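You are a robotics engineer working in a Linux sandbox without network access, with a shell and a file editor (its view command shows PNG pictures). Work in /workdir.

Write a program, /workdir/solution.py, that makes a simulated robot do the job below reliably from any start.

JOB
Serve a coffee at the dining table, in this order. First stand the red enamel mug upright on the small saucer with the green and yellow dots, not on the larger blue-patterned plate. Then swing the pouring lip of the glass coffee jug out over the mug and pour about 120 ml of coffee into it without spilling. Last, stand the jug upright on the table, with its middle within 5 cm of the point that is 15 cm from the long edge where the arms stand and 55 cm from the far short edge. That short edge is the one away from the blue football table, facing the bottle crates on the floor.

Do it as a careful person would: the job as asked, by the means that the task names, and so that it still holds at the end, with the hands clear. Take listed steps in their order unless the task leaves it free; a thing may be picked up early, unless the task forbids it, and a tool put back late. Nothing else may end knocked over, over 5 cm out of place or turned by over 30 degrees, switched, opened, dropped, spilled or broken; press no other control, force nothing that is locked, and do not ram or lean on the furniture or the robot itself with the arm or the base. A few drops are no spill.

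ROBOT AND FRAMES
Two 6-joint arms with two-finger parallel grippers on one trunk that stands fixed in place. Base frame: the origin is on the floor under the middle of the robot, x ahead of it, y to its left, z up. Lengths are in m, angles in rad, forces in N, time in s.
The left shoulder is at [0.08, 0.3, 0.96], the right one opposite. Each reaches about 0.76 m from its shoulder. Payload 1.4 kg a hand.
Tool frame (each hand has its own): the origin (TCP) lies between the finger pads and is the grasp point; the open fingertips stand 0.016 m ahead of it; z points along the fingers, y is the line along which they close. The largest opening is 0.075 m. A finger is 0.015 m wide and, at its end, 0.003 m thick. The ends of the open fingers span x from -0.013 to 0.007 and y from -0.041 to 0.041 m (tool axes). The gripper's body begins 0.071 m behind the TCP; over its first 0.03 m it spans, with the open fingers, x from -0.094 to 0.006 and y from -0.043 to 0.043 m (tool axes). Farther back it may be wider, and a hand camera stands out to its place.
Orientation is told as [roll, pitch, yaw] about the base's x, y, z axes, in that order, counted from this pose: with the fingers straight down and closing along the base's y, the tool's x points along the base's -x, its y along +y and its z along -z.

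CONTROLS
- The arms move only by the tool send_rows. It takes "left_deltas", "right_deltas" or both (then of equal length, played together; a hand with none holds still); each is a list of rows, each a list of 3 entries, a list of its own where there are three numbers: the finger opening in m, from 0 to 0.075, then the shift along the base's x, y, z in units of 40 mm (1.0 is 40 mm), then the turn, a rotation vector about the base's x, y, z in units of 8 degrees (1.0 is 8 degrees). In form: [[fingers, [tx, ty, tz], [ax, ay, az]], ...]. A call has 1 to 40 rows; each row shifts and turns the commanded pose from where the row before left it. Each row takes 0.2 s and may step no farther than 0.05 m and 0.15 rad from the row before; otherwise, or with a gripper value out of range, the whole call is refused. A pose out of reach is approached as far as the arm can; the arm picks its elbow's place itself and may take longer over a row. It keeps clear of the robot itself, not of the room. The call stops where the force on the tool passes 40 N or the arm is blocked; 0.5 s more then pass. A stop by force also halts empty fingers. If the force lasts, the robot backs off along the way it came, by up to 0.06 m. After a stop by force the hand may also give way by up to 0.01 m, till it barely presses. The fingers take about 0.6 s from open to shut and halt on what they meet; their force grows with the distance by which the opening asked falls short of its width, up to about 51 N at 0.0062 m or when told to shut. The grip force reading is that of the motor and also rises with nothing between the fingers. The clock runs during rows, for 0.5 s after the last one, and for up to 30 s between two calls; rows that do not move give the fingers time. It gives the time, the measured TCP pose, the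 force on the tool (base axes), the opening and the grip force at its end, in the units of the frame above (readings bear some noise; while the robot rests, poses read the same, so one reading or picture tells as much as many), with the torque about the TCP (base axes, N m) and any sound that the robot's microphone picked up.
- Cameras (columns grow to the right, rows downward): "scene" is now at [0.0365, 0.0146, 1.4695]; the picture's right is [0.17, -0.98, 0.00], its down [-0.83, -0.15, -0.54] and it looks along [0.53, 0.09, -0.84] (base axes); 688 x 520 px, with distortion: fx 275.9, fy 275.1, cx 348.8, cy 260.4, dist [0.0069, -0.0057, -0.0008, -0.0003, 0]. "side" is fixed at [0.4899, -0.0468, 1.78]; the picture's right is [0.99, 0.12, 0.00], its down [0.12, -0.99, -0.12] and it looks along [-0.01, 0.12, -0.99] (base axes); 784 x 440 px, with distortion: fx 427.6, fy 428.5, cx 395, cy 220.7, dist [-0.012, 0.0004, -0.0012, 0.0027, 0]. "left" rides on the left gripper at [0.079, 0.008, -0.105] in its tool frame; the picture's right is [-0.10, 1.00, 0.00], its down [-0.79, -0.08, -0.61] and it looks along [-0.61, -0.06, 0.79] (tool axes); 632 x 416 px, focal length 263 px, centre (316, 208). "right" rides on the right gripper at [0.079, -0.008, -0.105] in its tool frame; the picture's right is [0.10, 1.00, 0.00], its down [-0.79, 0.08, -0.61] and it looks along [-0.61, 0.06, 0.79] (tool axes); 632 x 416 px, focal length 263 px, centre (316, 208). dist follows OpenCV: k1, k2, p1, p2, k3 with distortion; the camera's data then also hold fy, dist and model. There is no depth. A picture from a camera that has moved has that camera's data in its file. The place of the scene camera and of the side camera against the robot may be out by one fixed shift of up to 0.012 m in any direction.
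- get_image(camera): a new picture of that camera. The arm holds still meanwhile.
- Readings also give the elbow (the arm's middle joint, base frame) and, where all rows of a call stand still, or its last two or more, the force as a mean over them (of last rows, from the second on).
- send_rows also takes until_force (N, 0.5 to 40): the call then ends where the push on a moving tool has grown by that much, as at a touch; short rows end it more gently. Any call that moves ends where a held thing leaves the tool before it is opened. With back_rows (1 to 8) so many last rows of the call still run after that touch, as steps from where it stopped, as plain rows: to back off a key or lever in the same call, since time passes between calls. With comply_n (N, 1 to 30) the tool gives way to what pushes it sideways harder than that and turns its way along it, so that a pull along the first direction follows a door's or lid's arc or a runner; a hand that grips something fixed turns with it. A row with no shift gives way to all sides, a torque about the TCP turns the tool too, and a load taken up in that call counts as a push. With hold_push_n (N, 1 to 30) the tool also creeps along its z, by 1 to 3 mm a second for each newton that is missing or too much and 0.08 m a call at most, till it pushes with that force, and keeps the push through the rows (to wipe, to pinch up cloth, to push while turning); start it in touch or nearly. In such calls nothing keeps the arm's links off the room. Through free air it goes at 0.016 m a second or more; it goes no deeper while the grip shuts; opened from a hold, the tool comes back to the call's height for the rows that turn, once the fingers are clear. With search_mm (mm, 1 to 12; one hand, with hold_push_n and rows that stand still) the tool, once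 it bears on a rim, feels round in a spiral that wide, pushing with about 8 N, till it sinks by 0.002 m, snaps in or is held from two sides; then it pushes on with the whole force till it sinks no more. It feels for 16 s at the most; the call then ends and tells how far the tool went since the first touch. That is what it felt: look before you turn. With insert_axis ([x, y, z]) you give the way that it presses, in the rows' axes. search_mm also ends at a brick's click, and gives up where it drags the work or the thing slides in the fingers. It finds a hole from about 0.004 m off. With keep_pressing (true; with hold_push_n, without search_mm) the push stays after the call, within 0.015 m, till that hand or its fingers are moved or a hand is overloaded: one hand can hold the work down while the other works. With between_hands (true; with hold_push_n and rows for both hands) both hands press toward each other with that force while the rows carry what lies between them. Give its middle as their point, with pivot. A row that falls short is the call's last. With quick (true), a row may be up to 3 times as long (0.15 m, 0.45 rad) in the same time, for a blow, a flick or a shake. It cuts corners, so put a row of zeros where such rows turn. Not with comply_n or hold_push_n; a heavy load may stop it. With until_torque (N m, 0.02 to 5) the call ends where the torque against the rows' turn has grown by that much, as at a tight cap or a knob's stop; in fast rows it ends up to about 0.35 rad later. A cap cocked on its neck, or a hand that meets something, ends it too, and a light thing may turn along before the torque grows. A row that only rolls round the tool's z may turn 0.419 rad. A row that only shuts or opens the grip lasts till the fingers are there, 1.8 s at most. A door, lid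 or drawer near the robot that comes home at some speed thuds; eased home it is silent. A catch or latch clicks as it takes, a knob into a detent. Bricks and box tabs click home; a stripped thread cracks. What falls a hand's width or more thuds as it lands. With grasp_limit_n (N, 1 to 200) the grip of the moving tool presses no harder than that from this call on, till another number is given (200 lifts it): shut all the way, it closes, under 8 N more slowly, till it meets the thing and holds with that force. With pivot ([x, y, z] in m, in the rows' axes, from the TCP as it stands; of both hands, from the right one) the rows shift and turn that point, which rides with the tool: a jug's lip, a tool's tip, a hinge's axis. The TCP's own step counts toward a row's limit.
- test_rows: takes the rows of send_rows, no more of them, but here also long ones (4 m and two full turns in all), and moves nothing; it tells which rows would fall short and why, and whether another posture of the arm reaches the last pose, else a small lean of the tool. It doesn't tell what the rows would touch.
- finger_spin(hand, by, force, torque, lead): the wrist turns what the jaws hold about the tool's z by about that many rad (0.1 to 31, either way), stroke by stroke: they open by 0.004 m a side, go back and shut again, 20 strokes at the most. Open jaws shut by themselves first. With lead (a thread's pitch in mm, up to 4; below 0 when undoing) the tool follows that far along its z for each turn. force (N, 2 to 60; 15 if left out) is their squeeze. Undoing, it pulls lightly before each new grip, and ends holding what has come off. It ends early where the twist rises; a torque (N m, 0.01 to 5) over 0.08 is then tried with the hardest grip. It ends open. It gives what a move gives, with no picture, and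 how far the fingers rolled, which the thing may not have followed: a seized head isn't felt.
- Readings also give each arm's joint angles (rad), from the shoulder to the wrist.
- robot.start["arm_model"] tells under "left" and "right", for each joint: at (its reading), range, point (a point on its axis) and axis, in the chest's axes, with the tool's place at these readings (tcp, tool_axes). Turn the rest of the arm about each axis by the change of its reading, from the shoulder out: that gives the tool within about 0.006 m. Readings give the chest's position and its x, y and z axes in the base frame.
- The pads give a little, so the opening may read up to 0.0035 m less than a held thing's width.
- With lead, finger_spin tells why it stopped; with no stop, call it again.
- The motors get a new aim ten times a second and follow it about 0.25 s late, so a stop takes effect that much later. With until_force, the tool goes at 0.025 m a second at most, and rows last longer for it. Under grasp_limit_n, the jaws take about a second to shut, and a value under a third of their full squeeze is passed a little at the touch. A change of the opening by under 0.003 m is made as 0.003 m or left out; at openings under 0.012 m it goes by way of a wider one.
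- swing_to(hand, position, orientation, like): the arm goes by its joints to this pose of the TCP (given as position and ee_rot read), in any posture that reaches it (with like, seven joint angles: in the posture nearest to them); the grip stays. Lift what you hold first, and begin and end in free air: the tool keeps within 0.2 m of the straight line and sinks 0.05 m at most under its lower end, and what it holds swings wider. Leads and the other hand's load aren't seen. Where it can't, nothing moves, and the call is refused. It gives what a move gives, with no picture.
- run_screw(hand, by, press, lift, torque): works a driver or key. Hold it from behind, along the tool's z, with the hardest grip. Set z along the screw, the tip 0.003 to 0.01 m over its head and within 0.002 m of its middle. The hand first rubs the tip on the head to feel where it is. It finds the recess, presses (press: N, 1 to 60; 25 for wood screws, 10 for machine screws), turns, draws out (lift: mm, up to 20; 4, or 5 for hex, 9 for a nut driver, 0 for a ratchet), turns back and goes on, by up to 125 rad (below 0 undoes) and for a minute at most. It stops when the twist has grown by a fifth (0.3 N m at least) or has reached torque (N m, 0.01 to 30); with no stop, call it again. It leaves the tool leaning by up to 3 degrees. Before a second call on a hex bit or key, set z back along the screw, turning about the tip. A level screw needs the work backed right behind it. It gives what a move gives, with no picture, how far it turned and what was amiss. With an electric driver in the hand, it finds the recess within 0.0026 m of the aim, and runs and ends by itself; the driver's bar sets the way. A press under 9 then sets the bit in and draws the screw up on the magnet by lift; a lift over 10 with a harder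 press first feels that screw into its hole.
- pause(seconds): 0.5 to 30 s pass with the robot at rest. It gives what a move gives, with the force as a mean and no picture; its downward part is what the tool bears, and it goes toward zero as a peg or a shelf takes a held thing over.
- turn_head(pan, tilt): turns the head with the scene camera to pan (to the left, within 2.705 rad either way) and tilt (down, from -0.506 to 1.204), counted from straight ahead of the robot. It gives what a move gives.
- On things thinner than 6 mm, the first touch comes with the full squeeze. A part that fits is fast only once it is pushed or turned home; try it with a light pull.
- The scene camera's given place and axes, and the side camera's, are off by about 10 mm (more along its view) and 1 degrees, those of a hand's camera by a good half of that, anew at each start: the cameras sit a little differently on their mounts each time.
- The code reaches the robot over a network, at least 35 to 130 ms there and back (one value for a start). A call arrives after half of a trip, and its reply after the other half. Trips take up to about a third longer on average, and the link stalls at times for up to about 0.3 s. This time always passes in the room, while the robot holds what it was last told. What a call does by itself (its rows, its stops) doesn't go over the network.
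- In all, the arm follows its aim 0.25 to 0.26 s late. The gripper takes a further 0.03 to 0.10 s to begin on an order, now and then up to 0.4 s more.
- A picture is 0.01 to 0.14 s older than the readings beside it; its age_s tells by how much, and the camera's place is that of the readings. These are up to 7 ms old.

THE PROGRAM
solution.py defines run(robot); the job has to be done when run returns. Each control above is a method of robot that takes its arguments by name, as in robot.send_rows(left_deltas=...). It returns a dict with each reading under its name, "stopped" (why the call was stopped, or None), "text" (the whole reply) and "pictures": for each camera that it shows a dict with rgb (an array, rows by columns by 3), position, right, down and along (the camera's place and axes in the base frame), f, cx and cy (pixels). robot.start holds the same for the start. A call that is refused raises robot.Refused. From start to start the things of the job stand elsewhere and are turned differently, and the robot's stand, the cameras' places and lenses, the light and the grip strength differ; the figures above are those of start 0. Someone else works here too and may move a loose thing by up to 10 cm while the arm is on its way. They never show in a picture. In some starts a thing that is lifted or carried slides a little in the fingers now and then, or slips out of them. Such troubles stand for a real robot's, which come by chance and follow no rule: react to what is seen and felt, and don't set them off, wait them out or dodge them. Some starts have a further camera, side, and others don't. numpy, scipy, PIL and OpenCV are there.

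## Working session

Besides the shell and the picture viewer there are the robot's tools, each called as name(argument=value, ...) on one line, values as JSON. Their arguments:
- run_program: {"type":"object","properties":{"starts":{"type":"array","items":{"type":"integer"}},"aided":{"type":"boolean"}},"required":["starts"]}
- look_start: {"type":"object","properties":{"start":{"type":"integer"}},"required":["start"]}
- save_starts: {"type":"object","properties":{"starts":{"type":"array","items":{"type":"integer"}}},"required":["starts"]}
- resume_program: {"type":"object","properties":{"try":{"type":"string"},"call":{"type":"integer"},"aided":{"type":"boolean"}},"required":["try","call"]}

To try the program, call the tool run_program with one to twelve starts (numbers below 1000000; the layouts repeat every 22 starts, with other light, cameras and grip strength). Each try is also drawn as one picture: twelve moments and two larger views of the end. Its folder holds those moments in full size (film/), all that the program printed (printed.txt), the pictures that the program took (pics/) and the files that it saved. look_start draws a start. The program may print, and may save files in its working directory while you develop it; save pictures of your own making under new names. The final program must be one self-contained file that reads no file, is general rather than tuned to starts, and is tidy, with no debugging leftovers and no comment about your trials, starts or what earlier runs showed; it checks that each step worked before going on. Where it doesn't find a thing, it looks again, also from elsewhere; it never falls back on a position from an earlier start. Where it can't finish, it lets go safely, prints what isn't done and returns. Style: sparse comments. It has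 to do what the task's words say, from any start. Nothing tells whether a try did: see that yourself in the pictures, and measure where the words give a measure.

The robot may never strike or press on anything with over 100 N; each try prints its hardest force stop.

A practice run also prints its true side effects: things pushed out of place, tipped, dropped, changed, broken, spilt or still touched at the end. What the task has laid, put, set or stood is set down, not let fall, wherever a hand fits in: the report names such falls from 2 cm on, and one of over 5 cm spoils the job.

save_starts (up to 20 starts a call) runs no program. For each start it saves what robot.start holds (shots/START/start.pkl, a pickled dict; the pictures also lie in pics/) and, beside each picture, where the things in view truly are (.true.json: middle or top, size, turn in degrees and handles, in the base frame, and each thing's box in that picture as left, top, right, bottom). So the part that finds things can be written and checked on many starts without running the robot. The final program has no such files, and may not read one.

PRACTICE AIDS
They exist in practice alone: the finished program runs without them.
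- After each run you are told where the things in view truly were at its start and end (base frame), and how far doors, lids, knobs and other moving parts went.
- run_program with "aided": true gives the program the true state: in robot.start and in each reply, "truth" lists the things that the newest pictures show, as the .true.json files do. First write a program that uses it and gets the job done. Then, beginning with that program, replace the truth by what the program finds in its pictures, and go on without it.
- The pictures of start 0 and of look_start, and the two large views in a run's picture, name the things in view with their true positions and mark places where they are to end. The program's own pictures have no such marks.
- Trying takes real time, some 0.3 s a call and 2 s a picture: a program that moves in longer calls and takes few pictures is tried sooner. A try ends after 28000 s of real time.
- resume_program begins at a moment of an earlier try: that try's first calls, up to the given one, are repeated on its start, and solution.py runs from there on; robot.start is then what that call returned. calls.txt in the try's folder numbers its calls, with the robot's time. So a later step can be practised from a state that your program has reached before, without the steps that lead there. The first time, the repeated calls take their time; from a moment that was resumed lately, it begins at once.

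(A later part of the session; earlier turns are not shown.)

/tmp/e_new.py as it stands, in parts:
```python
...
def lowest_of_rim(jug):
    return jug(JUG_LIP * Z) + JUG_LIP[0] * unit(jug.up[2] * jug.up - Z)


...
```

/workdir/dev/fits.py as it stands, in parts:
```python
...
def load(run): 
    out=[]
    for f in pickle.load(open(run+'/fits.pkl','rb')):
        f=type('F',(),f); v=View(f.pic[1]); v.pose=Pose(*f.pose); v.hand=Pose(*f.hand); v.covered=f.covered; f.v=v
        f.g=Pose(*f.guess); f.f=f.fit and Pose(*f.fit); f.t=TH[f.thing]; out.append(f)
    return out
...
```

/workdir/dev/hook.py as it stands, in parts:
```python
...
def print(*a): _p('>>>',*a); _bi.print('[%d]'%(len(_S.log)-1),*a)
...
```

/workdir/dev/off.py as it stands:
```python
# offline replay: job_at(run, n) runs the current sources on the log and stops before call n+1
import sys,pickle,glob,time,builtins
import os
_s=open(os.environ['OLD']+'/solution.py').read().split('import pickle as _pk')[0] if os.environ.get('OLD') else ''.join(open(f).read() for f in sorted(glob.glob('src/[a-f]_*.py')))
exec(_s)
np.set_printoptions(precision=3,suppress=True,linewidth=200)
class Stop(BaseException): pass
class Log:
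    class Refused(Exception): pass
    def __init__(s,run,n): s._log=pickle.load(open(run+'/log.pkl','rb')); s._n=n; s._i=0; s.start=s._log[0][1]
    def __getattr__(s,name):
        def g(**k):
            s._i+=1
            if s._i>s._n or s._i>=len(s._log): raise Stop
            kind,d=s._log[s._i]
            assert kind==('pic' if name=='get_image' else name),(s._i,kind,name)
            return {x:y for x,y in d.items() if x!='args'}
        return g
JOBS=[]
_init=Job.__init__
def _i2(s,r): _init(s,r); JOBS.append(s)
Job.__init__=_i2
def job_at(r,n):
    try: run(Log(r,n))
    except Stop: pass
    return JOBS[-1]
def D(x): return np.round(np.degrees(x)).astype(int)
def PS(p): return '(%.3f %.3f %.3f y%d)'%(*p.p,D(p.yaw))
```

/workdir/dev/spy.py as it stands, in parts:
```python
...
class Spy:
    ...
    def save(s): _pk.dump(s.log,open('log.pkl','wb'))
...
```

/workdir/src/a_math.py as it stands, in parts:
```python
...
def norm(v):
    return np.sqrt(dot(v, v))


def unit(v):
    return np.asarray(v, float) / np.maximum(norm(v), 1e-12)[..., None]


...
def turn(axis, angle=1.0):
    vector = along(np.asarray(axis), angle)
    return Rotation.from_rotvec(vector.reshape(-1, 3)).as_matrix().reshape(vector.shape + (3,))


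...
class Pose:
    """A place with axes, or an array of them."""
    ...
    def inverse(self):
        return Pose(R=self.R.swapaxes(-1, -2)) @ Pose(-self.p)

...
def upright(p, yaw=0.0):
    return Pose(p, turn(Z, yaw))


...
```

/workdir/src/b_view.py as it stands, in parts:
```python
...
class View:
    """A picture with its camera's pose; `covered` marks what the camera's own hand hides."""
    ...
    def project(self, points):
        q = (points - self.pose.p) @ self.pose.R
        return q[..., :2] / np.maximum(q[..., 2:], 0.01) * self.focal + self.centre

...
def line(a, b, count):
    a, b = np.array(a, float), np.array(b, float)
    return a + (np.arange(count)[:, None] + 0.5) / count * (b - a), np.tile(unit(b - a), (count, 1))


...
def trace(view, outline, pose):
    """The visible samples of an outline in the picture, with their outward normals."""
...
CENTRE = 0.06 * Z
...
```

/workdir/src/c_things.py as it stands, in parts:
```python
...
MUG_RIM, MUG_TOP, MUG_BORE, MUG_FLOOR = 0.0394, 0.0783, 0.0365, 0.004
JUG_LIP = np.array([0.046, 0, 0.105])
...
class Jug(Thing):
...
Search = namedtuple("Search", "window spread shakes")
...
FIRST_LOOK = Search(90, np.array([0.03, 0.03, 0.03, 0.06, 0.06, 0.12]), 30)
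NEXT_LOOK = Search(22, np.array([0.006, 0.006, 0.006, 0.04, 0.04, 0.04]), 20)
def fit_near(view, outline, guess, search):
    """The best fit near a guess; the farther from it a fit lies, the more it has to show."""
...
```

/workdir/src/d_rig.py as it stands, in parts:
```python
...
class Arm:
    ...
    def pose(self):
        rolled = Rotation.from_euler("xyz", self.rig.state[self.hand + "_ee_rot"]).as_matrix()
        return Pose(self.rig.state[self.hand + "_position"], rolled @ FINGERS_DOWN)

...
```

```bash
cd /workdir && sed -n 1,200p runs/055_start39/trace.txt | cut -c1-190
```

```text
[5 4s] mount left q0.93
[10 8s] mount right q0.94
[12 10s] table (0.856 -0.220 0.760 y0 t0) q0.42
[13 10s] survey mug(0.615 0.154 0.760 y-135 t0) saucer(0.526 -0.048 0.760 y0 t0) jug(0.480 -0.295 0.760 y-168 t0) goal [ 0.587 -0.392] depth 43.4
[13 10s] shift mug left cost 0.2 dip 50 head 33 -> (0.526 -0.048 0.768 y-165 t0) True
[15 17s]   see mug q0.72 [-7 21 -2] y5 t1.9
[18 20s]   see mug q0.65 [2 1 0] y-1 t2.0
[21 23s]   see mug q0.61 [ 0 -2 -1] y-2 t1.9
[25 26s]   see mug q0.46 [0 0 0] y0 t2.1
[27 28s]   see mug q0.44 [-6  1  0] y0 t2.3
[27 28s] took mug left w 0.007 off [-4  3 -2] [ 0. -1. -0.] offset [-10  20  -3]
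[28 34s] carried left w 0.007 err [1 2 6] [-0. -1.  1.] gap 9 F [-2.9, 3.3, -1.5]
[30 40s]   see mug q0.64 [ 6 -3  4] y-1 t6.3
[30 40s]   see saucer q0.70 [ 9 10 10] y0 t3.7 [-10   9  42]
[35 45s]   see mug q0.62 [-2 -2 -1] y0 t2.4
[35 45s]   see saucer q0.77 [ 0  0 -1] y0 t4.0 [ 1 -3  9]
[42 61s] survey mug(0.540 -0.056 0.768 y-168 t0) saucer(0.524 -0.047 0.760 y0 t0) jug(0.479 -0.295 0.760 y-168 t0) goal [ 0.587 -0.392] depth 43.5
[42 61s] shift mug right cost 0.1 dip 50 head 20 -> (0.524 -0.047 0.768 y-168 t0) True
[44 67s]   see mug q0.69 [-10  30  13] y3 t3.3
[46 70s]   see mug q0.70 [-1  1  0] y0 t3.6
[50 73s]   see mug q0.62 [-1 -2 -1] y0 t3.7
[54 77s]   see mug q0.54 [-1 -1  0] y0 t3.5
[56 78s]   see mug q0.47 [-2  1  1] y-3 t4.0
[56 78s] took mug right w 0.0065 off [-2  1  1] [-2.  0.  3.] offset [-16  28  13]
[57 82s] carried right w 0.0065 err [ 3  0 -3] [-0.  0.  0.] gap 15 F [7.4, 5.5, -1.1]
[59 86s]   see mug q0.40 [  2 -10 -19] y1 t1.4
[59 86s]   see saucer q0.61 [ 1 19 -4] y0 t1.8 [-13   0  40]
[63 90s]   see mug q0.43 [1 2 1] y0 t1.8
[63 90s]   see saucer q0.72 [0 0 0] y0 t1.4 [-1  3  9]
[70 106s] survey mug(0.535 -0.048 0.768 y-168 t0) saucer(0.523 -0.048 0.760 y0 t0) jug(0.480 -0.295 0.760 y-168 t0) goal [ 0.587 -0.392] depth 43.4
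[70 106s] plan right cost 2.3 az 60 dip 7
[70 106s] shift jug right cost 4.7 dip 48 head 27 -> (0.599 -0.175 0.760 y110 t0) True
[72 113s]   see jug q0.69 [ 1 11  5] y3 t3.7
[75 117s]   see jug q0.64 [-1  2  1] y0 t3.8
[79 120s]   see jug q0.60 [-1  1  0] y0 t3.8
[83 124s]   see jug q0.64 [-1  0  0] y0 t3.9
[85 125s]   see jug q0.72 [-1 -2  0] y3 t4.0
[85 125s] took jug right w 0.0075 off [-1 -2 -1] [-0. -0. -3.] offset [-4 12  5]
[88 137s] carried right w 0.036 err [24 10  8] [ 4. -6.  0.] gap 27 F [-8.5, -5.5, -3.7]
[90 141s] survey mug(0.535 -0.048 0.768 y-168 t0) saucer(0.523 -0.048 0.760 y0 t0) jug(0.602 -0.187 0.760 y114 t0) goal [ 0.587 -0.392] depth 43.0
[90 141s] plan right cost 2.3 az 60 dip 7
[92 149s]   see jug q0.56 [-11  21   3] y1 t3.7
[96 154s]   see jug q0.49 [ 3 -3  7] y0 t3.8
[99 157s]   see jug q0.52 [-1 -1  0] y0 t3.2
[103 160s]   see jug q0.49 [ 3  1 -2] y0 t5.1
[105 162s]   see jug q0.41 [-2 -2  4] y1 t3.0
[105 162s] took jug right w 0.015 off [5 1 0] [ 1. -0. -1.] offset [-9 16 11]
[106 169s] carried right w 0.0267 err [ 2 -1 13] [ 2. -2.  0.] gap 47 F [-1.7, -2.4, -4.0]
[108 175s] in hand q0.24 w 0.0267 [ 0  0 -6] [ -0. -27.  -0.]
[113 195s] carried right w 0.036 err [  1   2 -12] [ 0.  1. -0.] gap 12 F [4.1, -1.6, -3.8]
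[113 195s] >>> the load has slipped in the right hand
[115 201s] survey mug(0.535 -0.048 0.768 y-168 t0) saucer(0.523 -0.047 0.760 y0 t0) jug(0.744 -0.299 0.760 y78 t0) goal [ 0.587 -0.392] depth 43.1
[115 201s] plan right cost 2.3 az 60 dip 7
[117 208s]   see jug q0.56 [-13  20  15] y3 t2.8
[121 212s]   see jug q0.51 [ 1 -2  2] y-1 t3.7
[125 216s]   see jug q0.50 [-1  0  1] y-1 t3.7
[128 219s]   see jug q0.46 [ 1 -2  1] y-1 t4.8
[130 221s]   see jug q0.43 [-1  1 -1] y2 t4.2
[130 221s] took jug right w 0.0155 off [4 2 0] [ 0. -1. -1.] offset [-13  16  17]
[131 228s] carried right w 0.0145 err [ 4  1 13] [ 2. -2.  0.] gap 45 F [0.9, -0.7, -4.5]
[134 238s] in hand q0.42 w 0.0145 [2 0 0] [0. 0. 1.]
[135 238s]   see mug q0.71 [-19  25  -8] y2 t2.8
[135 238s]   ml 0.0
[135 238s]   see saucer q0.75 [3 3 9] y0 t3.1 [-4 -3 -9]
[135 238s]   lip q0.47 [ -3 -43 112] tilt 21.7 guess 21.4 true [ -3 -10 125] tilt 26
[139 242s]   see mug q0.74 [ 0 -1 -1] y0 t2.8
[139 242s]   ml 0.0
[139 242s]   lip q0.58 [-4 -6 79] tilt 45.5 guess 44.9 true [-8 21 89] tilt 50
[143 244s]   see mug q0.75 [ 0  0 -1] y0 t2.8
[143 244s]   ml 0.0
[143 244s]   lip q0.54 [-2 -5 70] tilt 46.0 guess 47.0 true [-8 20 80] tilt 51
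[145 244s] dose 75 had 0.0 onset 57.7 rest 46.2 felt 46.0 seen 46.0 true 51 w 0.0145 gap 37
[147 249s]   see mug q0.65 [-1 -7 -5] y0 t3.2
[147 249s]   ml 0.0
[147 249s]   lip q0.54 [ 0  2 75] tilt 45.9 guess 46.3 true [-7 25 82] tilt 51
[151 251s]   see mug q0.63 [0 2 1] y0 t2.9
[151 251s]   ml 7.5
[151 251s]   lip q0.52 [-6 -8 62] tilt 52.1 guess 50.3 true [-12  16  71] tilt 56
[153 251s] dose 75 had 7.5 onset 64.0 rest 52.0 felt 50.8 seen 52.1 true 56 w 0.0143 gap 30
[155 256s]   see mug q0.65 [0 0 0] y0 t3.4
[155 256s]   ml 72.8
[155 256s]   lip q0.54 [-2 14 75] tilt 55.1 guess 52.7 true [-8 16 70] tilt 56
[159 258s]   see mug q0.66 [0 0 0] y0 t3.1
[159 258s]   ml 72.8
[159 258s]   lip q0.62 [-3 -5 61] tilt 59.9 guess 60.3 true [-9 -4 56] tilt 61
[163 260s]   see mug q0.65 [0 0 0] y0 t3.3
[163 260s]   ml 72.0
[163 260s]   lip q0.60 [-5 -9 55] tilt 59.0 guess 59.9 true [-10  -7  52] tilt 61
[165 260s] dose 49.0 had 72.0 onset 70.2 rest 58.2 felt 56.6 seen 59.0 true 61 w 0.0143 gap 19
[167 264s]   see mug q0.64 [0 0 0] y0 t3.2
[167 264s]   ml 113.8
[168 264s] in hand q0.36 w 0.0143 [ 4 -2  0] [0. 1. 0.]
[173 289s] carried right w 0.0362 err [ 2 -1 -5] [ 0.  0. -0.] gap 5 F [3.4, -0.5, -2.2]
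[177 296s] survey mug(0.542 -0.048 0.768 y-120 t0) saucer(0.531 -0.050 0.760 y0 t0) jug(0.584 -0.373 0.760 y102 t0) goal [ 0.587 -0.392] depth 21.3
[177 296s] >>> END cpu 28 ml [0, 8, 72] 114
```

```bash
cd /workdir && ls runs/*/data.pkl | tr '\n' ' '; cat > dev/t_lip.py <<'EOF'
exec(open('dev/off.py').read())
def V(d):
    v=View.__new__(View); v.rgb=d['rgb'].astype(np.float32); v.covered=d['cov'].copy(); v.focal=d['focal']; v.centre=d['centre']; v.pose=Pose(*d['pose']); return v
deg=np.degrees
def true(T,n):
    t=T[n]
    if n=='coffee jug': return Pose(t['centre'],turn(Z,rad(t['yaw']+90))@turn(Y,rad(t['tilt'])))@Pose([0.0275,0,-0.0525])
    return upright([*t['centre'][:2],t['foot_top_z'][0]],rad(t['yaw']))@Pose([-0.0185*(n=='enamel mug'),0,0])
mm=lambda v:np.round(1e3*np.asarray(v)).astype(int)
if __name__=='__main__':
  for r in sorted(sum((glob.glob('runs/%s*/data.pkl'%a) for a in sys.argv[1:]),[])):
    X_=pickle.load(open(r,'rb')); link=None; print(r[5:16])
    for d in X_:
        held=Pose(*d['held']); felt=Pose(*d['pose'])@held.inverse; mug=Pose(*d['mug'])
        f=fit_near(V(d['watch']),jug_body,link@felt if link else felt,NEXT_LOOK if link else FIRST_LOOK); link=f.pose@felt.inverse
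        tj,tm=true(d['truth'],'coffee jug'),true(d['truth'],'enamel mug')
        rel=tj(JUG_LIP)-tm(MUG_TOP*Z); R=turn(Z,tj.yaw)
        own=(Pose(*d['pose'])+-d['offset'])@Pose(*d['twist']).inverse@held.inverse
        print('   q%.2f'%f.quality,mm((lowest_of_rim(f.pose)-mug.p-MUG_TOP*Z-rel)@R),'tilt %+.1f'%deg(f.pose.tilt-tj.tilt),'old q%.2f'%d['q'],mm((lowest_of_rim(Pose(*d['seen']))-mug.p-MUG_TOP*Z-rel)@R),'own',mm((own(JUG_LIP)-Pose(*d['survey'])(MUG_TOP*Z)-rel)@R),flush=True)
EOF
python3 dev/t_lip.py 055
```

```text
runs/055_start29/data.pkl runs/055_start30/data.pkl runs/055_start31/data.pkl runs/055_start32/data.pkl runs/055_start33/data.pkl runs/055_start35/data.pkl runs/055_start37/data.pkl runs/055_start38/data.pkl runs/055_start39/data.pkl runs/055_start40/data.pkl 055_start29
   q0.58 [-3 -5 -3] tilt +0.2 old q0.67 [-3 -5 -4] own [-6 -4  9]
   q0.51 [-2 -3 -5] tilt +1.8 old q0.56 [-3 -3 -5] own [-3 -1  9]
   q0.50 [-3 -5 -4] tilt +0.4 old q0.57 [-2 -4 -4] own [-3 -3 10]
   q0.51 [-3 -4 -2] tilt -0.7 old q0.57 [-3 -3 -3] own [-4 -4 12]
   q0.51 [-5 -6 -5] tilt -0.2 old q0.53 [-4 -5 -7] own [-4 -4 10]
055_start30
   q0.51 [-3  6 -3] tilt -0.3 old q0.60 [-19  -1 -15] own [-8 -2 11]
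   q0.45 [1 7 5] tilt -2.1 old q0.38 [1 6 2] own [-7  0 17]
   q0.47 [-1  4  6] tilt -4.6 old q0.56 [3 7 4] own [-7 -2 16]
   q0.50 [-3  1  5] tilt -4.7 old q0.55 [2 6 4] own [-8 -3 16]
   q0.47 [-2  1  3] tilt -3.6 old q0.53 [4 8 7] own [-8 -2 17]
   q0.55 [-3 -2  1] tilt -2.1 old q0.53 [0 1 3] own [-7 -3 18]
   q0.51 [-4 -3 -1] tilt -0.7 old q0.55 [0 0 2] own [-6 -1 18]
   q0.54 [-3 -3  0] tilt -0.8 old q0.56 [ 0 -1  2] own [-6 -1 18]
   q0.57 [-4 -4 -1] tilt -0.8 old q0.59 [-1 -2  0] own [-7 -3 18]
   q0.48 [-2 -1  1] tilt -0.3 old q0.55 [1 0 4] own [-5  0 20]
   q0.50 [-3 -2  0] tilt +0.4 old q0.55 [2 0 4] own [-5  0 20]
055_start31
   q0.58 [-2 -5  4] tilt -1.8 old q0.66 [-3 -4  3] own [-6 -4 -3]
   q0.53 [-6 -2  3] tilt -2.9 old q0.59 [ 1 -2  8] own [-7 -3 -3]
   q0.56 [-1 -2  5] tilt -2.6 old q0.59 [ 2 -1  8] own [-7 -3 -4]
   q0.60 [-4 -2  3] tilt -2.3 old q0.61 [ 3 -1  9] own [-8 -4 -4]
   q0.65 [-3 -2  2] tilt -1.5 old q0.67 [2 0 7] own [-9  0 -4]
   q0.61 [-3 -1  5] tilt -2.4 old q0.62 [3 0 9] own [-8 -2 -3]
   q0.64 [-3  0  3] tilt -2.0 old q0.63 [2 0 7] own [-8 -3 -4]
055_start32
   q0.49 [-4  1 -4] tilt +1.3 old q0.61 [-2  3 -3] own [-8 10  7]
   q0.45 [-3  0 -1] tilt -0.1 old q0.59 [-1  2 -1] own [-8 10 12]
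   q0.46 [-3  0  0] tilt -0.4 old q0.58 [-2  2  0] own [-8  9 13]
   q0.52 [-5  0 -2] tilt -0.7 old q0.62 [-4  2 -3] own [-8  9 12]
   q0.53 [-4  0  0] tilt -1.7 old q0.62 [-1  2  1] own [-9  7 14]
   q0.55 [-5 -2  0] tilt -2.0 old q0.64 [-1  2  2] own [-9  6 14]
055_start33
   q0.42 [-32 -14  -5] tilt -5.1 old q0.54 [-7  3 -2] own [-6  7 12]
   q0.37 [-26 -14  -5] tilt -1.9 old q0.33 [-9 -2  2] own [-4  7 12]
   q0.38 [-26 -15  -9] tilt -1.1 old q0.36 [-8 -1 -2] own [-3  6 12]
   q0.35 [-27 -12 -10] tilt +0.2 old q0.47 [-7  1  0] own [-5  5 12]
   q0.35 [-13   2  -5] tilt +2.8 old q0.43 [-6  1 -1] own [-4  5 11]
   q0.49 [-13   3  -5] tilt +4.3 old q0.47 [-6  1  0] own [-4  5 12]
055_start35
   q0.34 [-26 -23   2] tilt -8.1 old q0.57 [-5 -4 -5] own [-8  8 13]
   q0.38 [-22 -23   2] tilt -4.4 old q0.40 [ 1 -1  2] own [-6  8 13]
   q0.42 [-23 -22  -1] tilt -3.5 old q0.42 [2 2 2] own [-7  8 12]
   q0.43 [-21 -24  -1] tilt -2.1 old q0.41 [4 4 4] own [-7  6 12]
   q0.48 [-19 -22  -1] tilt -2.1 old q0.45 [6 6 8] own [-7  7 12]
   q0.44 [-18 -22  -2] tilt -1.3 old q0.41 [ 9  4 12] own [-7  7 13]
   q0.43 [-16 -22  -1] tilt -2.9 old q0.42 [10  4  9] own [-7  6 12]
   q0.38 [-13 -19   2] tilt -5.9 old q0.39 [13  5  7] own [-5  9 11]
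055_start37
   q0.58 [-5  1 -3] tilt -0.6 old q0.60 [-6  0 -4] own [-3  0  7]
   q0.52 [-7 -7 -2] tilt -2.8 old q0.55 [-3 -1  1] own [-2 -1  7]
   q0.60 [-5 -5  0] tilt -4.1 old q0.57 [-3 -1  2] own [-2  0  7]
   q0.61 [-3 -2  2] tilt -5.5 old q0.61 [-3 -1  2] own [-3 -2  8]
   q0.57 [-3 -3  3] tilt -4.4 old q0.61 [-3 -3  3] own [-3 -2  8]
   q0.60 [-2 -3  4] tilt -4.2 old q0.65 [-2 -3  3] own [-2 -1  7]
   q0.60 [-3 -4  2] tilt -3.7 old q0.66 [-2 -4  3] own [-3 -1  6]
055_start38
   q0.45 [-6 -3 -7] tilt +0.1 old q0.60 [-10  -4  -9] own [-7  7  6]
   q0.39 [-30 -13  -7] tilt -1.8 old q0.46 [1 0 0] own [-6  8  7]
   q0.50 [-31 -14  -9] tilt -1.3 old q0.51 [2 0 0] own [-7  6  7]
   q0.48 [-29 -12  -8] tilt -2.4 old q0.51 [4 1 2] own [-7  6  6]
   q0.45 [-26 -11  -7] tilt -3.1 old q0.48 [6 1 4] own [-6  5  7]
   q0.51 [-29 -13 -14] tilt -2.2 old q0.45 [12  3  7] own [-7  5  6]
   q0.50 [-32 -15 -15] tilt -1.6 old q0.51 [12  5  8] own [-7  5  7]
055_start39
   q0.45 [-27 -15 -12] tilt -4.2 old q0.47 [-29 -14 -13] own [2 0 5]
   q0.55 [-22 -15 -10] tilt -4.7 old q0.58 [-22 -15 -10] own [ 6 -1  3]
   q0.52 [-20 -15  -9] tilt -5.5 old q0.54 [-20 -16 -10] own [ 6 -1  3]
   q0.50 [ 0 -7  6] tilt -4.0 old q0.54 [-18 -17  -6] own [ 5 -4  2]
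   q0.59 [ 0 -7  6] tilt -5.6 old q0.52 [-19 -16  -9] own [ 5 -4  1]
   q0.61 [ 0 -5  5] tilt -6.1 old q0.54 [ 1 -6  4] own [ 5 -4  2]
   q0.61 [ 0 -6  5] tilt -6.2 old q0.62 [ 1 -6  5] own [ 4 -4  0]
   q0.56 [ 0 -5  5] tilt -8.3 old q0.60 [ 0 -6  3] own [ 5 -5  0]
055_start40
   q0.47 [ 2 -2 12] tilt -3.0 old q0.49 [ 1 -2 12] own [-6  5  4]
   q0.45 [ 4 -8  8] tilt -3.5 old q0.45 [-5 -7  4] own [-3  6  2]
   q0.59 [ 2 -8  6] tilt -3.0 old q0.57 [-3 -8  4] own [-3  6  2]
   q0.57 [ 3 -7  7] tilt -3.9 old q0.56 [ 1 -8  5] own [-5  4  3]
   q0.56 [-2 -7  1] tilt -2.5 old q0.61 [-3 -8  1] own [-4  5  1]
   q0.60 [ 0 -7  3] tilt -2.5 old q0.61 [-2 -8  2] own [-3  6  2]
```

```bash
cd /workdir && cat > dev/t_lip2.py <<'EOF'
import sys; A=sys.argv[1:]; __name__='x'
exec(open('dev/t_lip.py').read())
from PIL import Image, ImageDraw
def draw(view,outline,pose,size=130,k=4,label=''):
    c=view.project(pose(CENTRE)); u0,v0=int(c[0]-size*0.6),int(c[1]-size*0.6); n=int(size*1.2)
    im=Image.fromarray(np.uint8(np.clip(255*(view.rgb/255)**0.7,0,255))).crop((u0,v0,u0+n,v0+n)).resize((n*k,n*k),Image.BICUBIC); d=ImageDraw.Draw(im)
    s=trace(view,outline,pose)
    for p,nn,t in zip(s.pixels,s.normals,s.tints):
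        q=(p+0.5-[u0,v0])*k; d.ellipse([q[0]-1.5,q[1]-1.5,q[0]+1.5,q[1]+1.5],fill=(255,255,0) if t[0]>-0.5 else (0,255,255)); d.line([*q,*(q+4*nn)],fill=(255,0,0))
    im=im.rotate(180); ImageDraw.Draw(im).text((3,3),label,fill=(0,255,0)); return im
def mont(ims,cols):
    w,h=ims[0].size; M=Image.new('RGB',(w*cols,h*((len(ims)+cols-1)//cols)))
    for i,im in enumerate(ims): M.paste(im,(w*(i%cols),h*(i//cols)))
    M.save('v/a.png')
if A:
  ims=[]
  for a in A:
    r,i=a.split(':'); X_=pickle.load(open('runs/%s/data.pkl'%r,'rb')); link=None
    for d in X_[:int(i)+1]:
        held=Pose(*d['held']); felt=Pose(*d['pose'])@held.inverse; v=V(d['watch'])
        f=fit_near(v,jug_body,link@felt if link else felt,NEXT_LOOK if link else FIRST_LOOK); link=f.pose@felt.inverse
    ims+=[draw(v,jug_body,f.pose,size=115,label=a+' new %.2f'%f.quality),draw(v,jug_body,Pose(*d['seen']),size=115,label='old')]
  mont(ims,2)
EOF
python3 dev/t_lip2.py 055_start38:2 055_start35:4
```

```text
(no output)
```

View /workdir/v/a.png

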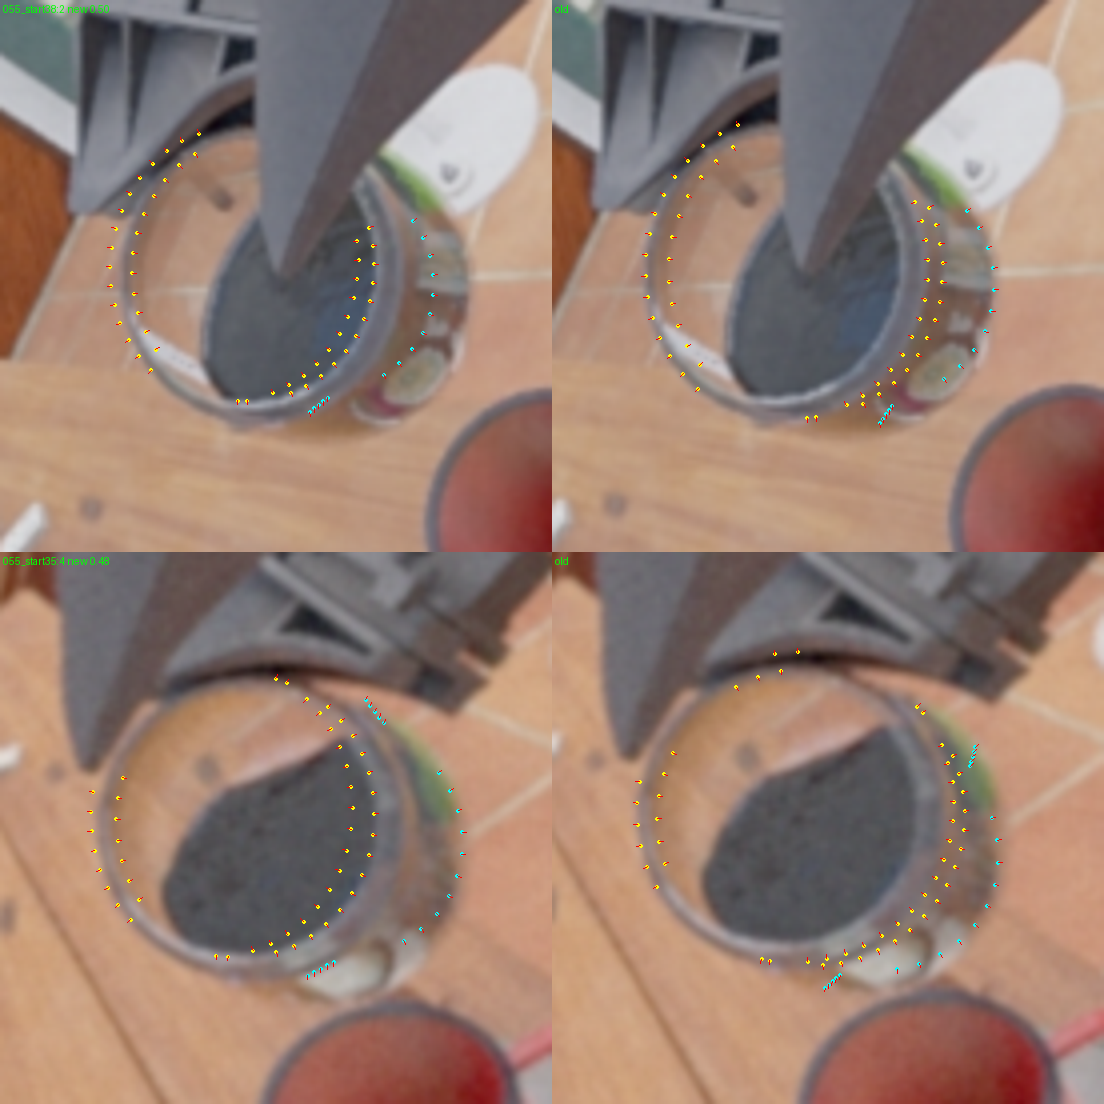

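```bash
cd /workdir && cat > dev/t_lip3.py <<'EOF'
import sys; B=sys.argv[1:]; sys.argv=sys.argv[:1]
exec(open('dev/t_lip2.py').read())
def truth_pose(d):
    mug=Pose(*d['mug']); tj,tm=true(d['truth'],'coffee jug'),true(d['truth'],'enamel mug')
    return tj+(mug.p+MUG_TOP*Z-tm(MUG_TOP*Z))
def plain(view,pose,size=115,k=4):
    c=view.project(pose(CENTRE)); u0,v0=int(c[0]-size*0.6),int(c[1]-size*0.6); n=int(size*1.2)
    return Image.fromarray(np.uint8(view.rgb)).crop((u0,v0,u0+n,v0+n)).resize((n*k,n*k),Image.BICUBIC).rotate(180)
if B:
  ims=[]
  for a in B:
    r,i=a.split(':'); d=pickle.load(open('runs/%s/data.pkl'%r,'rb'))[int(i)]; v=V(d['watch']); t=truth_pose(d)
    print(t.inverse(v.pose.p),Pose(*d['seen']).inverse(v.pose.p))
    ims+=[plain(v,t),draw(v,jug_body,t,size=115,label=a+' true')]
  mont(ims,2)
EOF
python3 dev/t_lip3.py 055_start38:2 055_start39:2
```

```text
[0.124 0.092 0.428] [0.12  0.089 0.428]
[0.013 0.074 0.431] [0.046 0.104 0.449]
```

View /workdir/v/a.png

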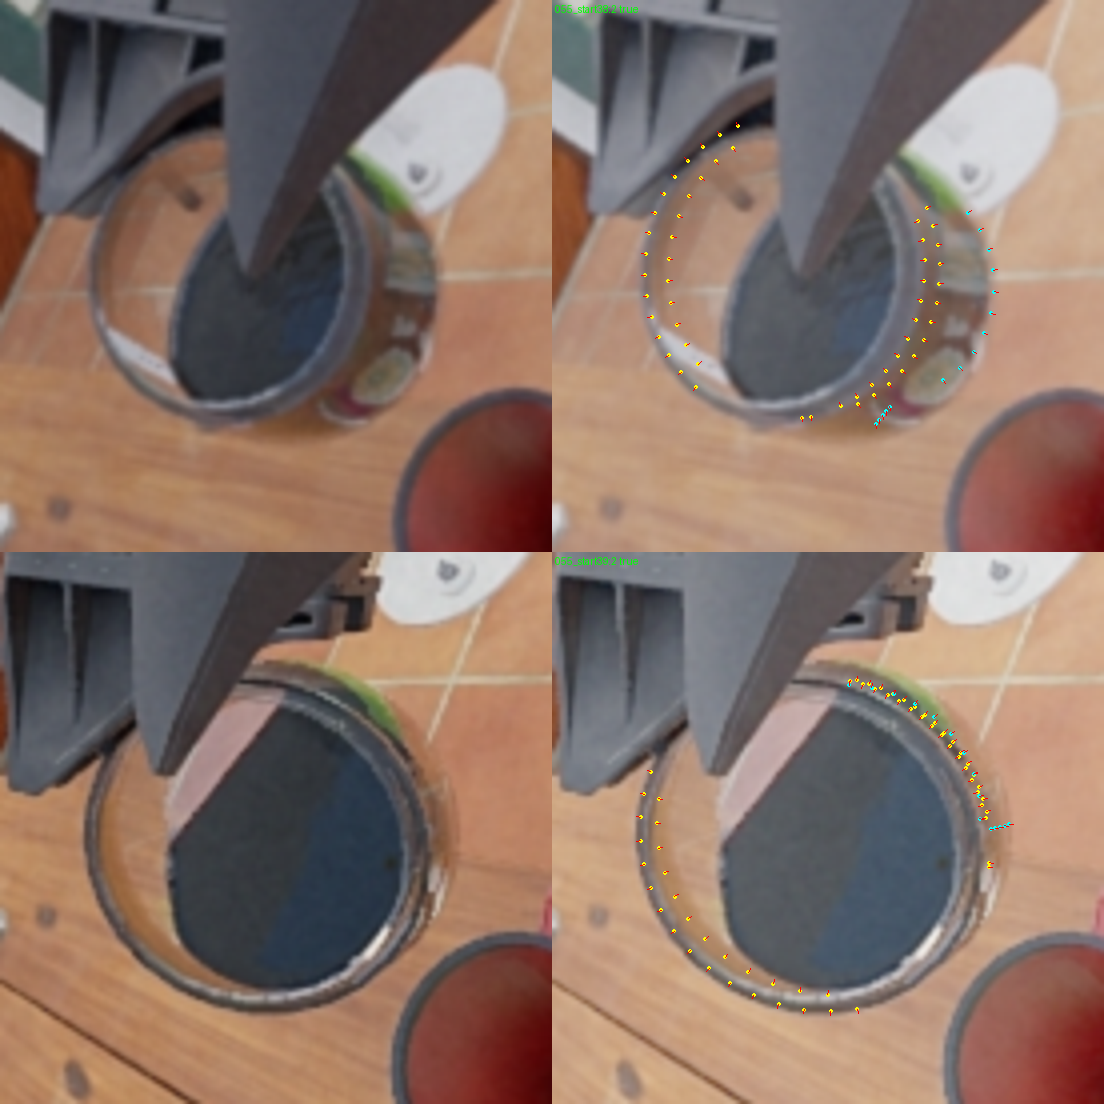

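```bash
cd /workdir && cat > dev/t_lip4.py <<'EOF'
import sys; C=sys.argv[1:]; sys.argv=sys.argv[:1]
exec(open('dev/t_lip3.py').read())
ims=[]
for r in sorted(sum((glob.glob('runs/%s*/data.pkl'%a) for a in C),[])):
    X_=pickle.load(open(r,'rb')); print(r[5:16])
    for i,d in enumerate(X_):
        held=Pose(*d['held']); tj,tm=true(d['truth'],'coffee jug'),true(d['truth'],'enamel mug')
        rel=tj(JUG_LIP)-tm(MUG_TOP*Z); R=turn(Z,tj.yaw)
        own=(Pose(*d['pose'])+-d['offset'])@Pose(*d['twist']).inverse@held.inverse
        hv=V(d['head']); h=fit_near(hv,Jug().outline,own,Search(8,np.array([.01]*3+[.03]*3),10))
        e=lambda p:mm((p(JUG_LIP)-Pose(*d['survey'])(MUG_TOP*Z)-rel)@R)
        print('   own',e(own),'head q%.2f'%h.quality,h.pose and e(h.pose),len(trace(hv,Jug().outline,own).points))
        if i==2: ims.append(draw(hv,Jug().outline,h.pose or own,size=62,k=5,label=r[5:16]).rotate(180))
mont(ims,4)
EOF
python3 dev/t_lip4.py 055
```

```text
055_start29
   own [-6 -4  9] head q0.00 None 0
   own [-3 -1  9] head q0.00 None 0
   own [-3 -3 10] head q0.00 None 0
   own [-4 -4 12] head q0.00 None 0
   own [-4 -4 10] head q0.00 None 0
055_start30
   own [-8 -2 11] head q0.00 None 9
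   own [-7  0 17] head q0.00 None 0
   own [-7 -2 16] head q0.00 None 0
   own [-8 -3 16] head q0.00 None 0
   own [-8 -2 17] head q0.00 None 0
   own [-7 -3 18] head q0.00 None 0
   own [-6 -1 18] head q0.00 None 0
   own [-6 -1 18] head q0.00 None 0
   own [-7 -3 18] head q0.00 None 0
   own [-5  0 20] head q0.00 None 0
   own [-5  0 20] head q0.00 None 0
055_start31
   own [-6 -4 -3] head q0.00 None 0
   own [-7 -3 -3] head q0.00 None 0
   own [-7 -3 -4] head q0.00 None 0
   own [-8 -4 -4] head q0.00 None 0
   own [-9  0 -4] head q0.00 None 0
   own [-8 -2 -3] head q0.00 None 0
   own [-8 -3 -4] head q0.00 None 0
055_start32
   own [-8 10  7] head q0.00 None 12
   own [-8 10 12] head q0.00 None 0
   own [-8  9 13] head q0.00 None 0
   own [-8  9 12] head q0.00 None 0
   own [-9  7 14] head q0.00 None 0
   own [-9  6 14] head q0.00 None 0
055_start33
   own [-6  7 12] head q0.71 [-10  10  10] 25
   own [-4  7 12] head q0.00 None 0
   own [-3  6 12] head q0.00 None 0
   own [-5  5 12] head q0.00 None 0
   own [-4  5 11] head q0.00 None 0
   own [-4  5 12] head q0.00 None 0
055_start35
   own [-8  8 13] head q0.00 None 0
   own [-6  8 13] head q0.00 None 0
   own [-7  8 12] head q0.00 None 0
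   own [-7  6 12] head q0.00 None 0
   own [-7  7 12] head q0.00 None 0
   own [-7  7 13] head q0.00 None 0
   own [-7  6 12] head q0.00 None 0
   own [-5  9 11] head q0.00 None 0
055_start37
   own [-3  0  7] head q0.00 None 0
   own [-2 -1  7] head q0.00 None 0
   own [-2  0  7] head q0.00 None 0
   own [-3 -2  8] head q0.00 None 0
   own [-3 -2  8] head q0.00 None 0
   own [-2 -1  7] head q0.00 None 0
   own [-3 -1  6] head q0.00 None 0
055_start38
   own [-7  7  6] head q0.00 None 0
   own [-6  8  7] head q0.00 None 0
   own [-7  6  7] head q0.00 None 0
   own [-7  6  6] head q0.00 None 0
   own [-6  5  7] head q0.00 None 0
   own [-7  5  6] head q0.00 None 0
   own [-7  5  7] head q0.00 None 0
055_start39
   own [2 0 5] head q0.00 None 11
   own [ 6 -1  3] head q0.00 None 0
   own [ 6 -1  3] head q0.00 None 0
   own [ 5 -4  2] head q0.00 None 0
   own [ 5 -4  1] head q0.00 None 0
   own [ 5 -4  2] head q0.00 None 0
   own [ 4 -4  0] head q0.00 None 0
   own [ 5 -5  0] head q0.00 None 0
055_start40
   own [-6  5  4] head q0.00 None 12
   own [-3  6  2] head q0.00 None 0
   own [-3  6  2] head q0.00 None 0
   own [-5  4  3] head q0.00 None 0
   own [-4  5  1] head q0.00 None 0
   own [-3  6  2] head q0.00 None 0
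```

View /workdir/v/a.png

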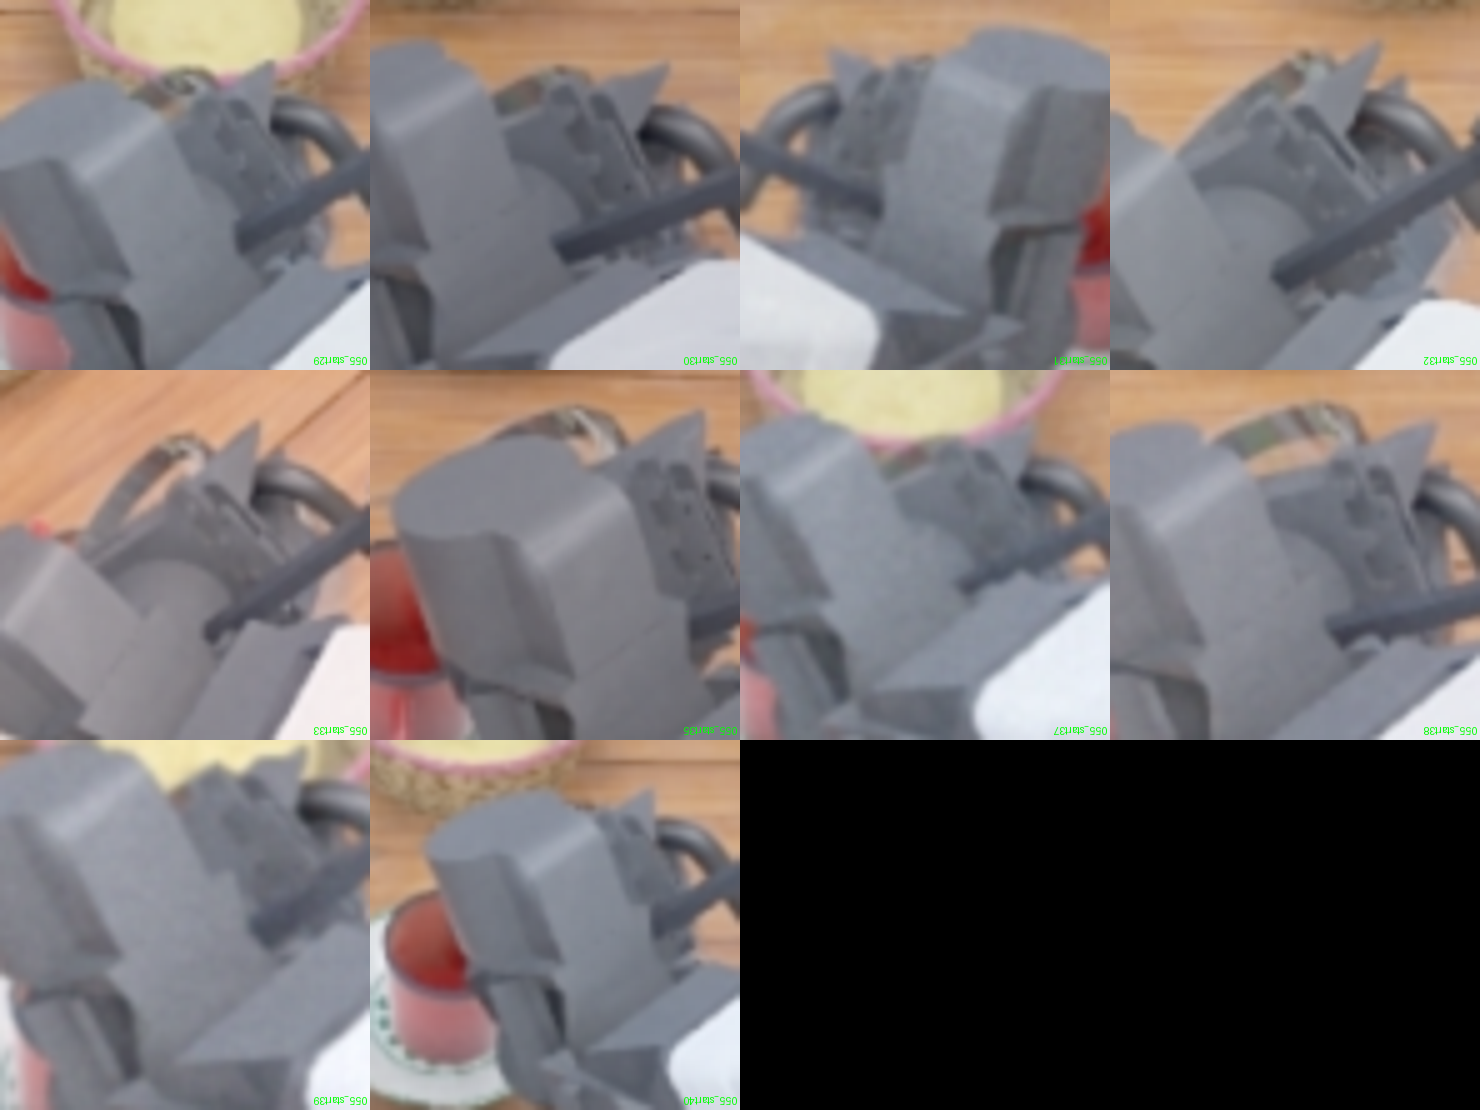

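```bash
cd /workdir && cat > dev/t_lip5.py <<'EOF'
import sys; C=sys.argv[1:]; sys.argv=sys.argv[:1]
exec(open('dev/t_lip3.py').read())
ims=[]
for r in sorted(sum((glob.glob('runs/%s*/data.pkl'%a) for a in C),[]))[:6]:
    X_=pickle.load(open(r,'rb'))
    for i in (0,2,-1):
        ims.append(Image.fromarray(np.uint8(X_[i]['own']['rgb'])).resize((474,312)).rotate(180))
mont(ims,3)
EOF
python3 dev/t_lip5.py 055_start3[1258]
```

```text
(no output)
```

View /workdir/v/a.png

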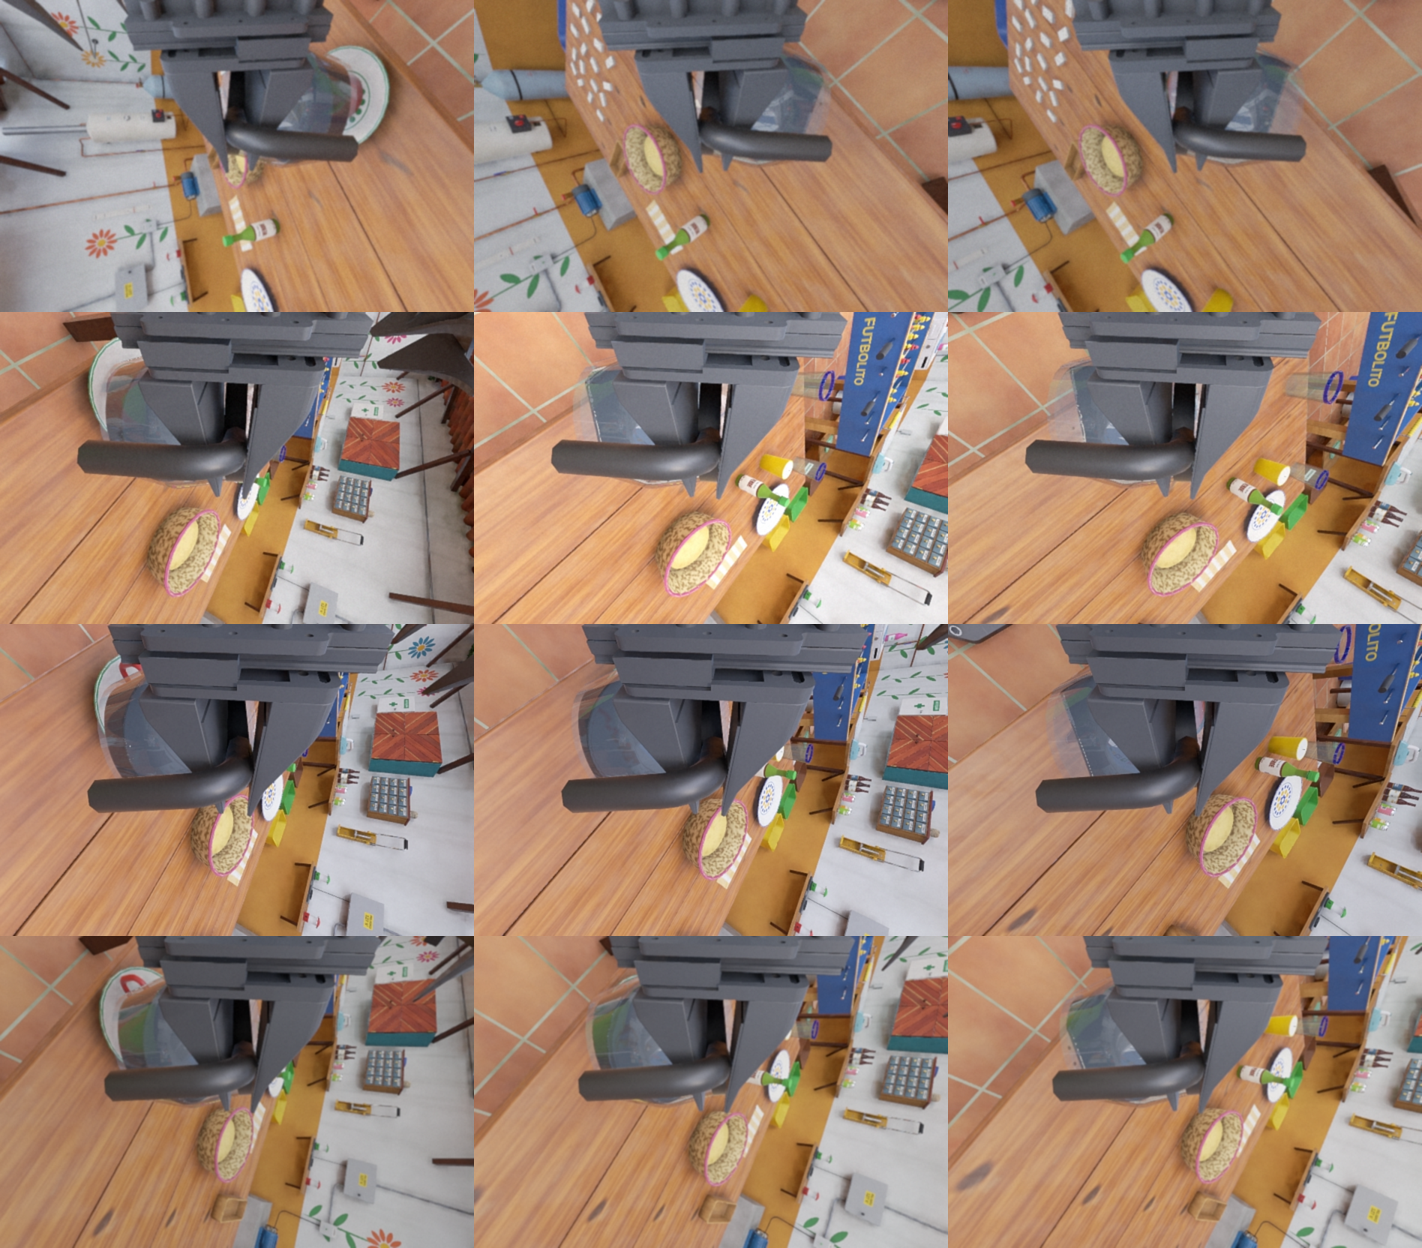

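```bash
cd /workdir && cat > dev/t_lip6.py <<'EOF'
import sys; C=sys.argv[1:]; sys.argv=sys.argv[:1]
exec(open('dev/t_lip3.py').read())
ims=[]
for r in sorted(sum((glob.glob('runs/%s*/data.pkl'%a) for a in C),[])):
    X_=pickle.load(open(r,'rb'))
    for i in (0,2):
        d=X_[i]; v=V(d['watch']); t=truth_pose(d); e=t.inverse(v.pose.p)-0.1*Z
        im=plain(v,t,size=100,k=3).resize((300,300)); ImageDraw.Draw(im).text((3,3),'%s a%d d%d'%(r[5:16],deg(np.arccos(unit(e)[2])),1e3*norm(e)),fill=(0,255,0)); ims.append(im)
mont(ims,5)
EOF
python3 dev/t_lip6.py 055
```

```text
(no output)
```

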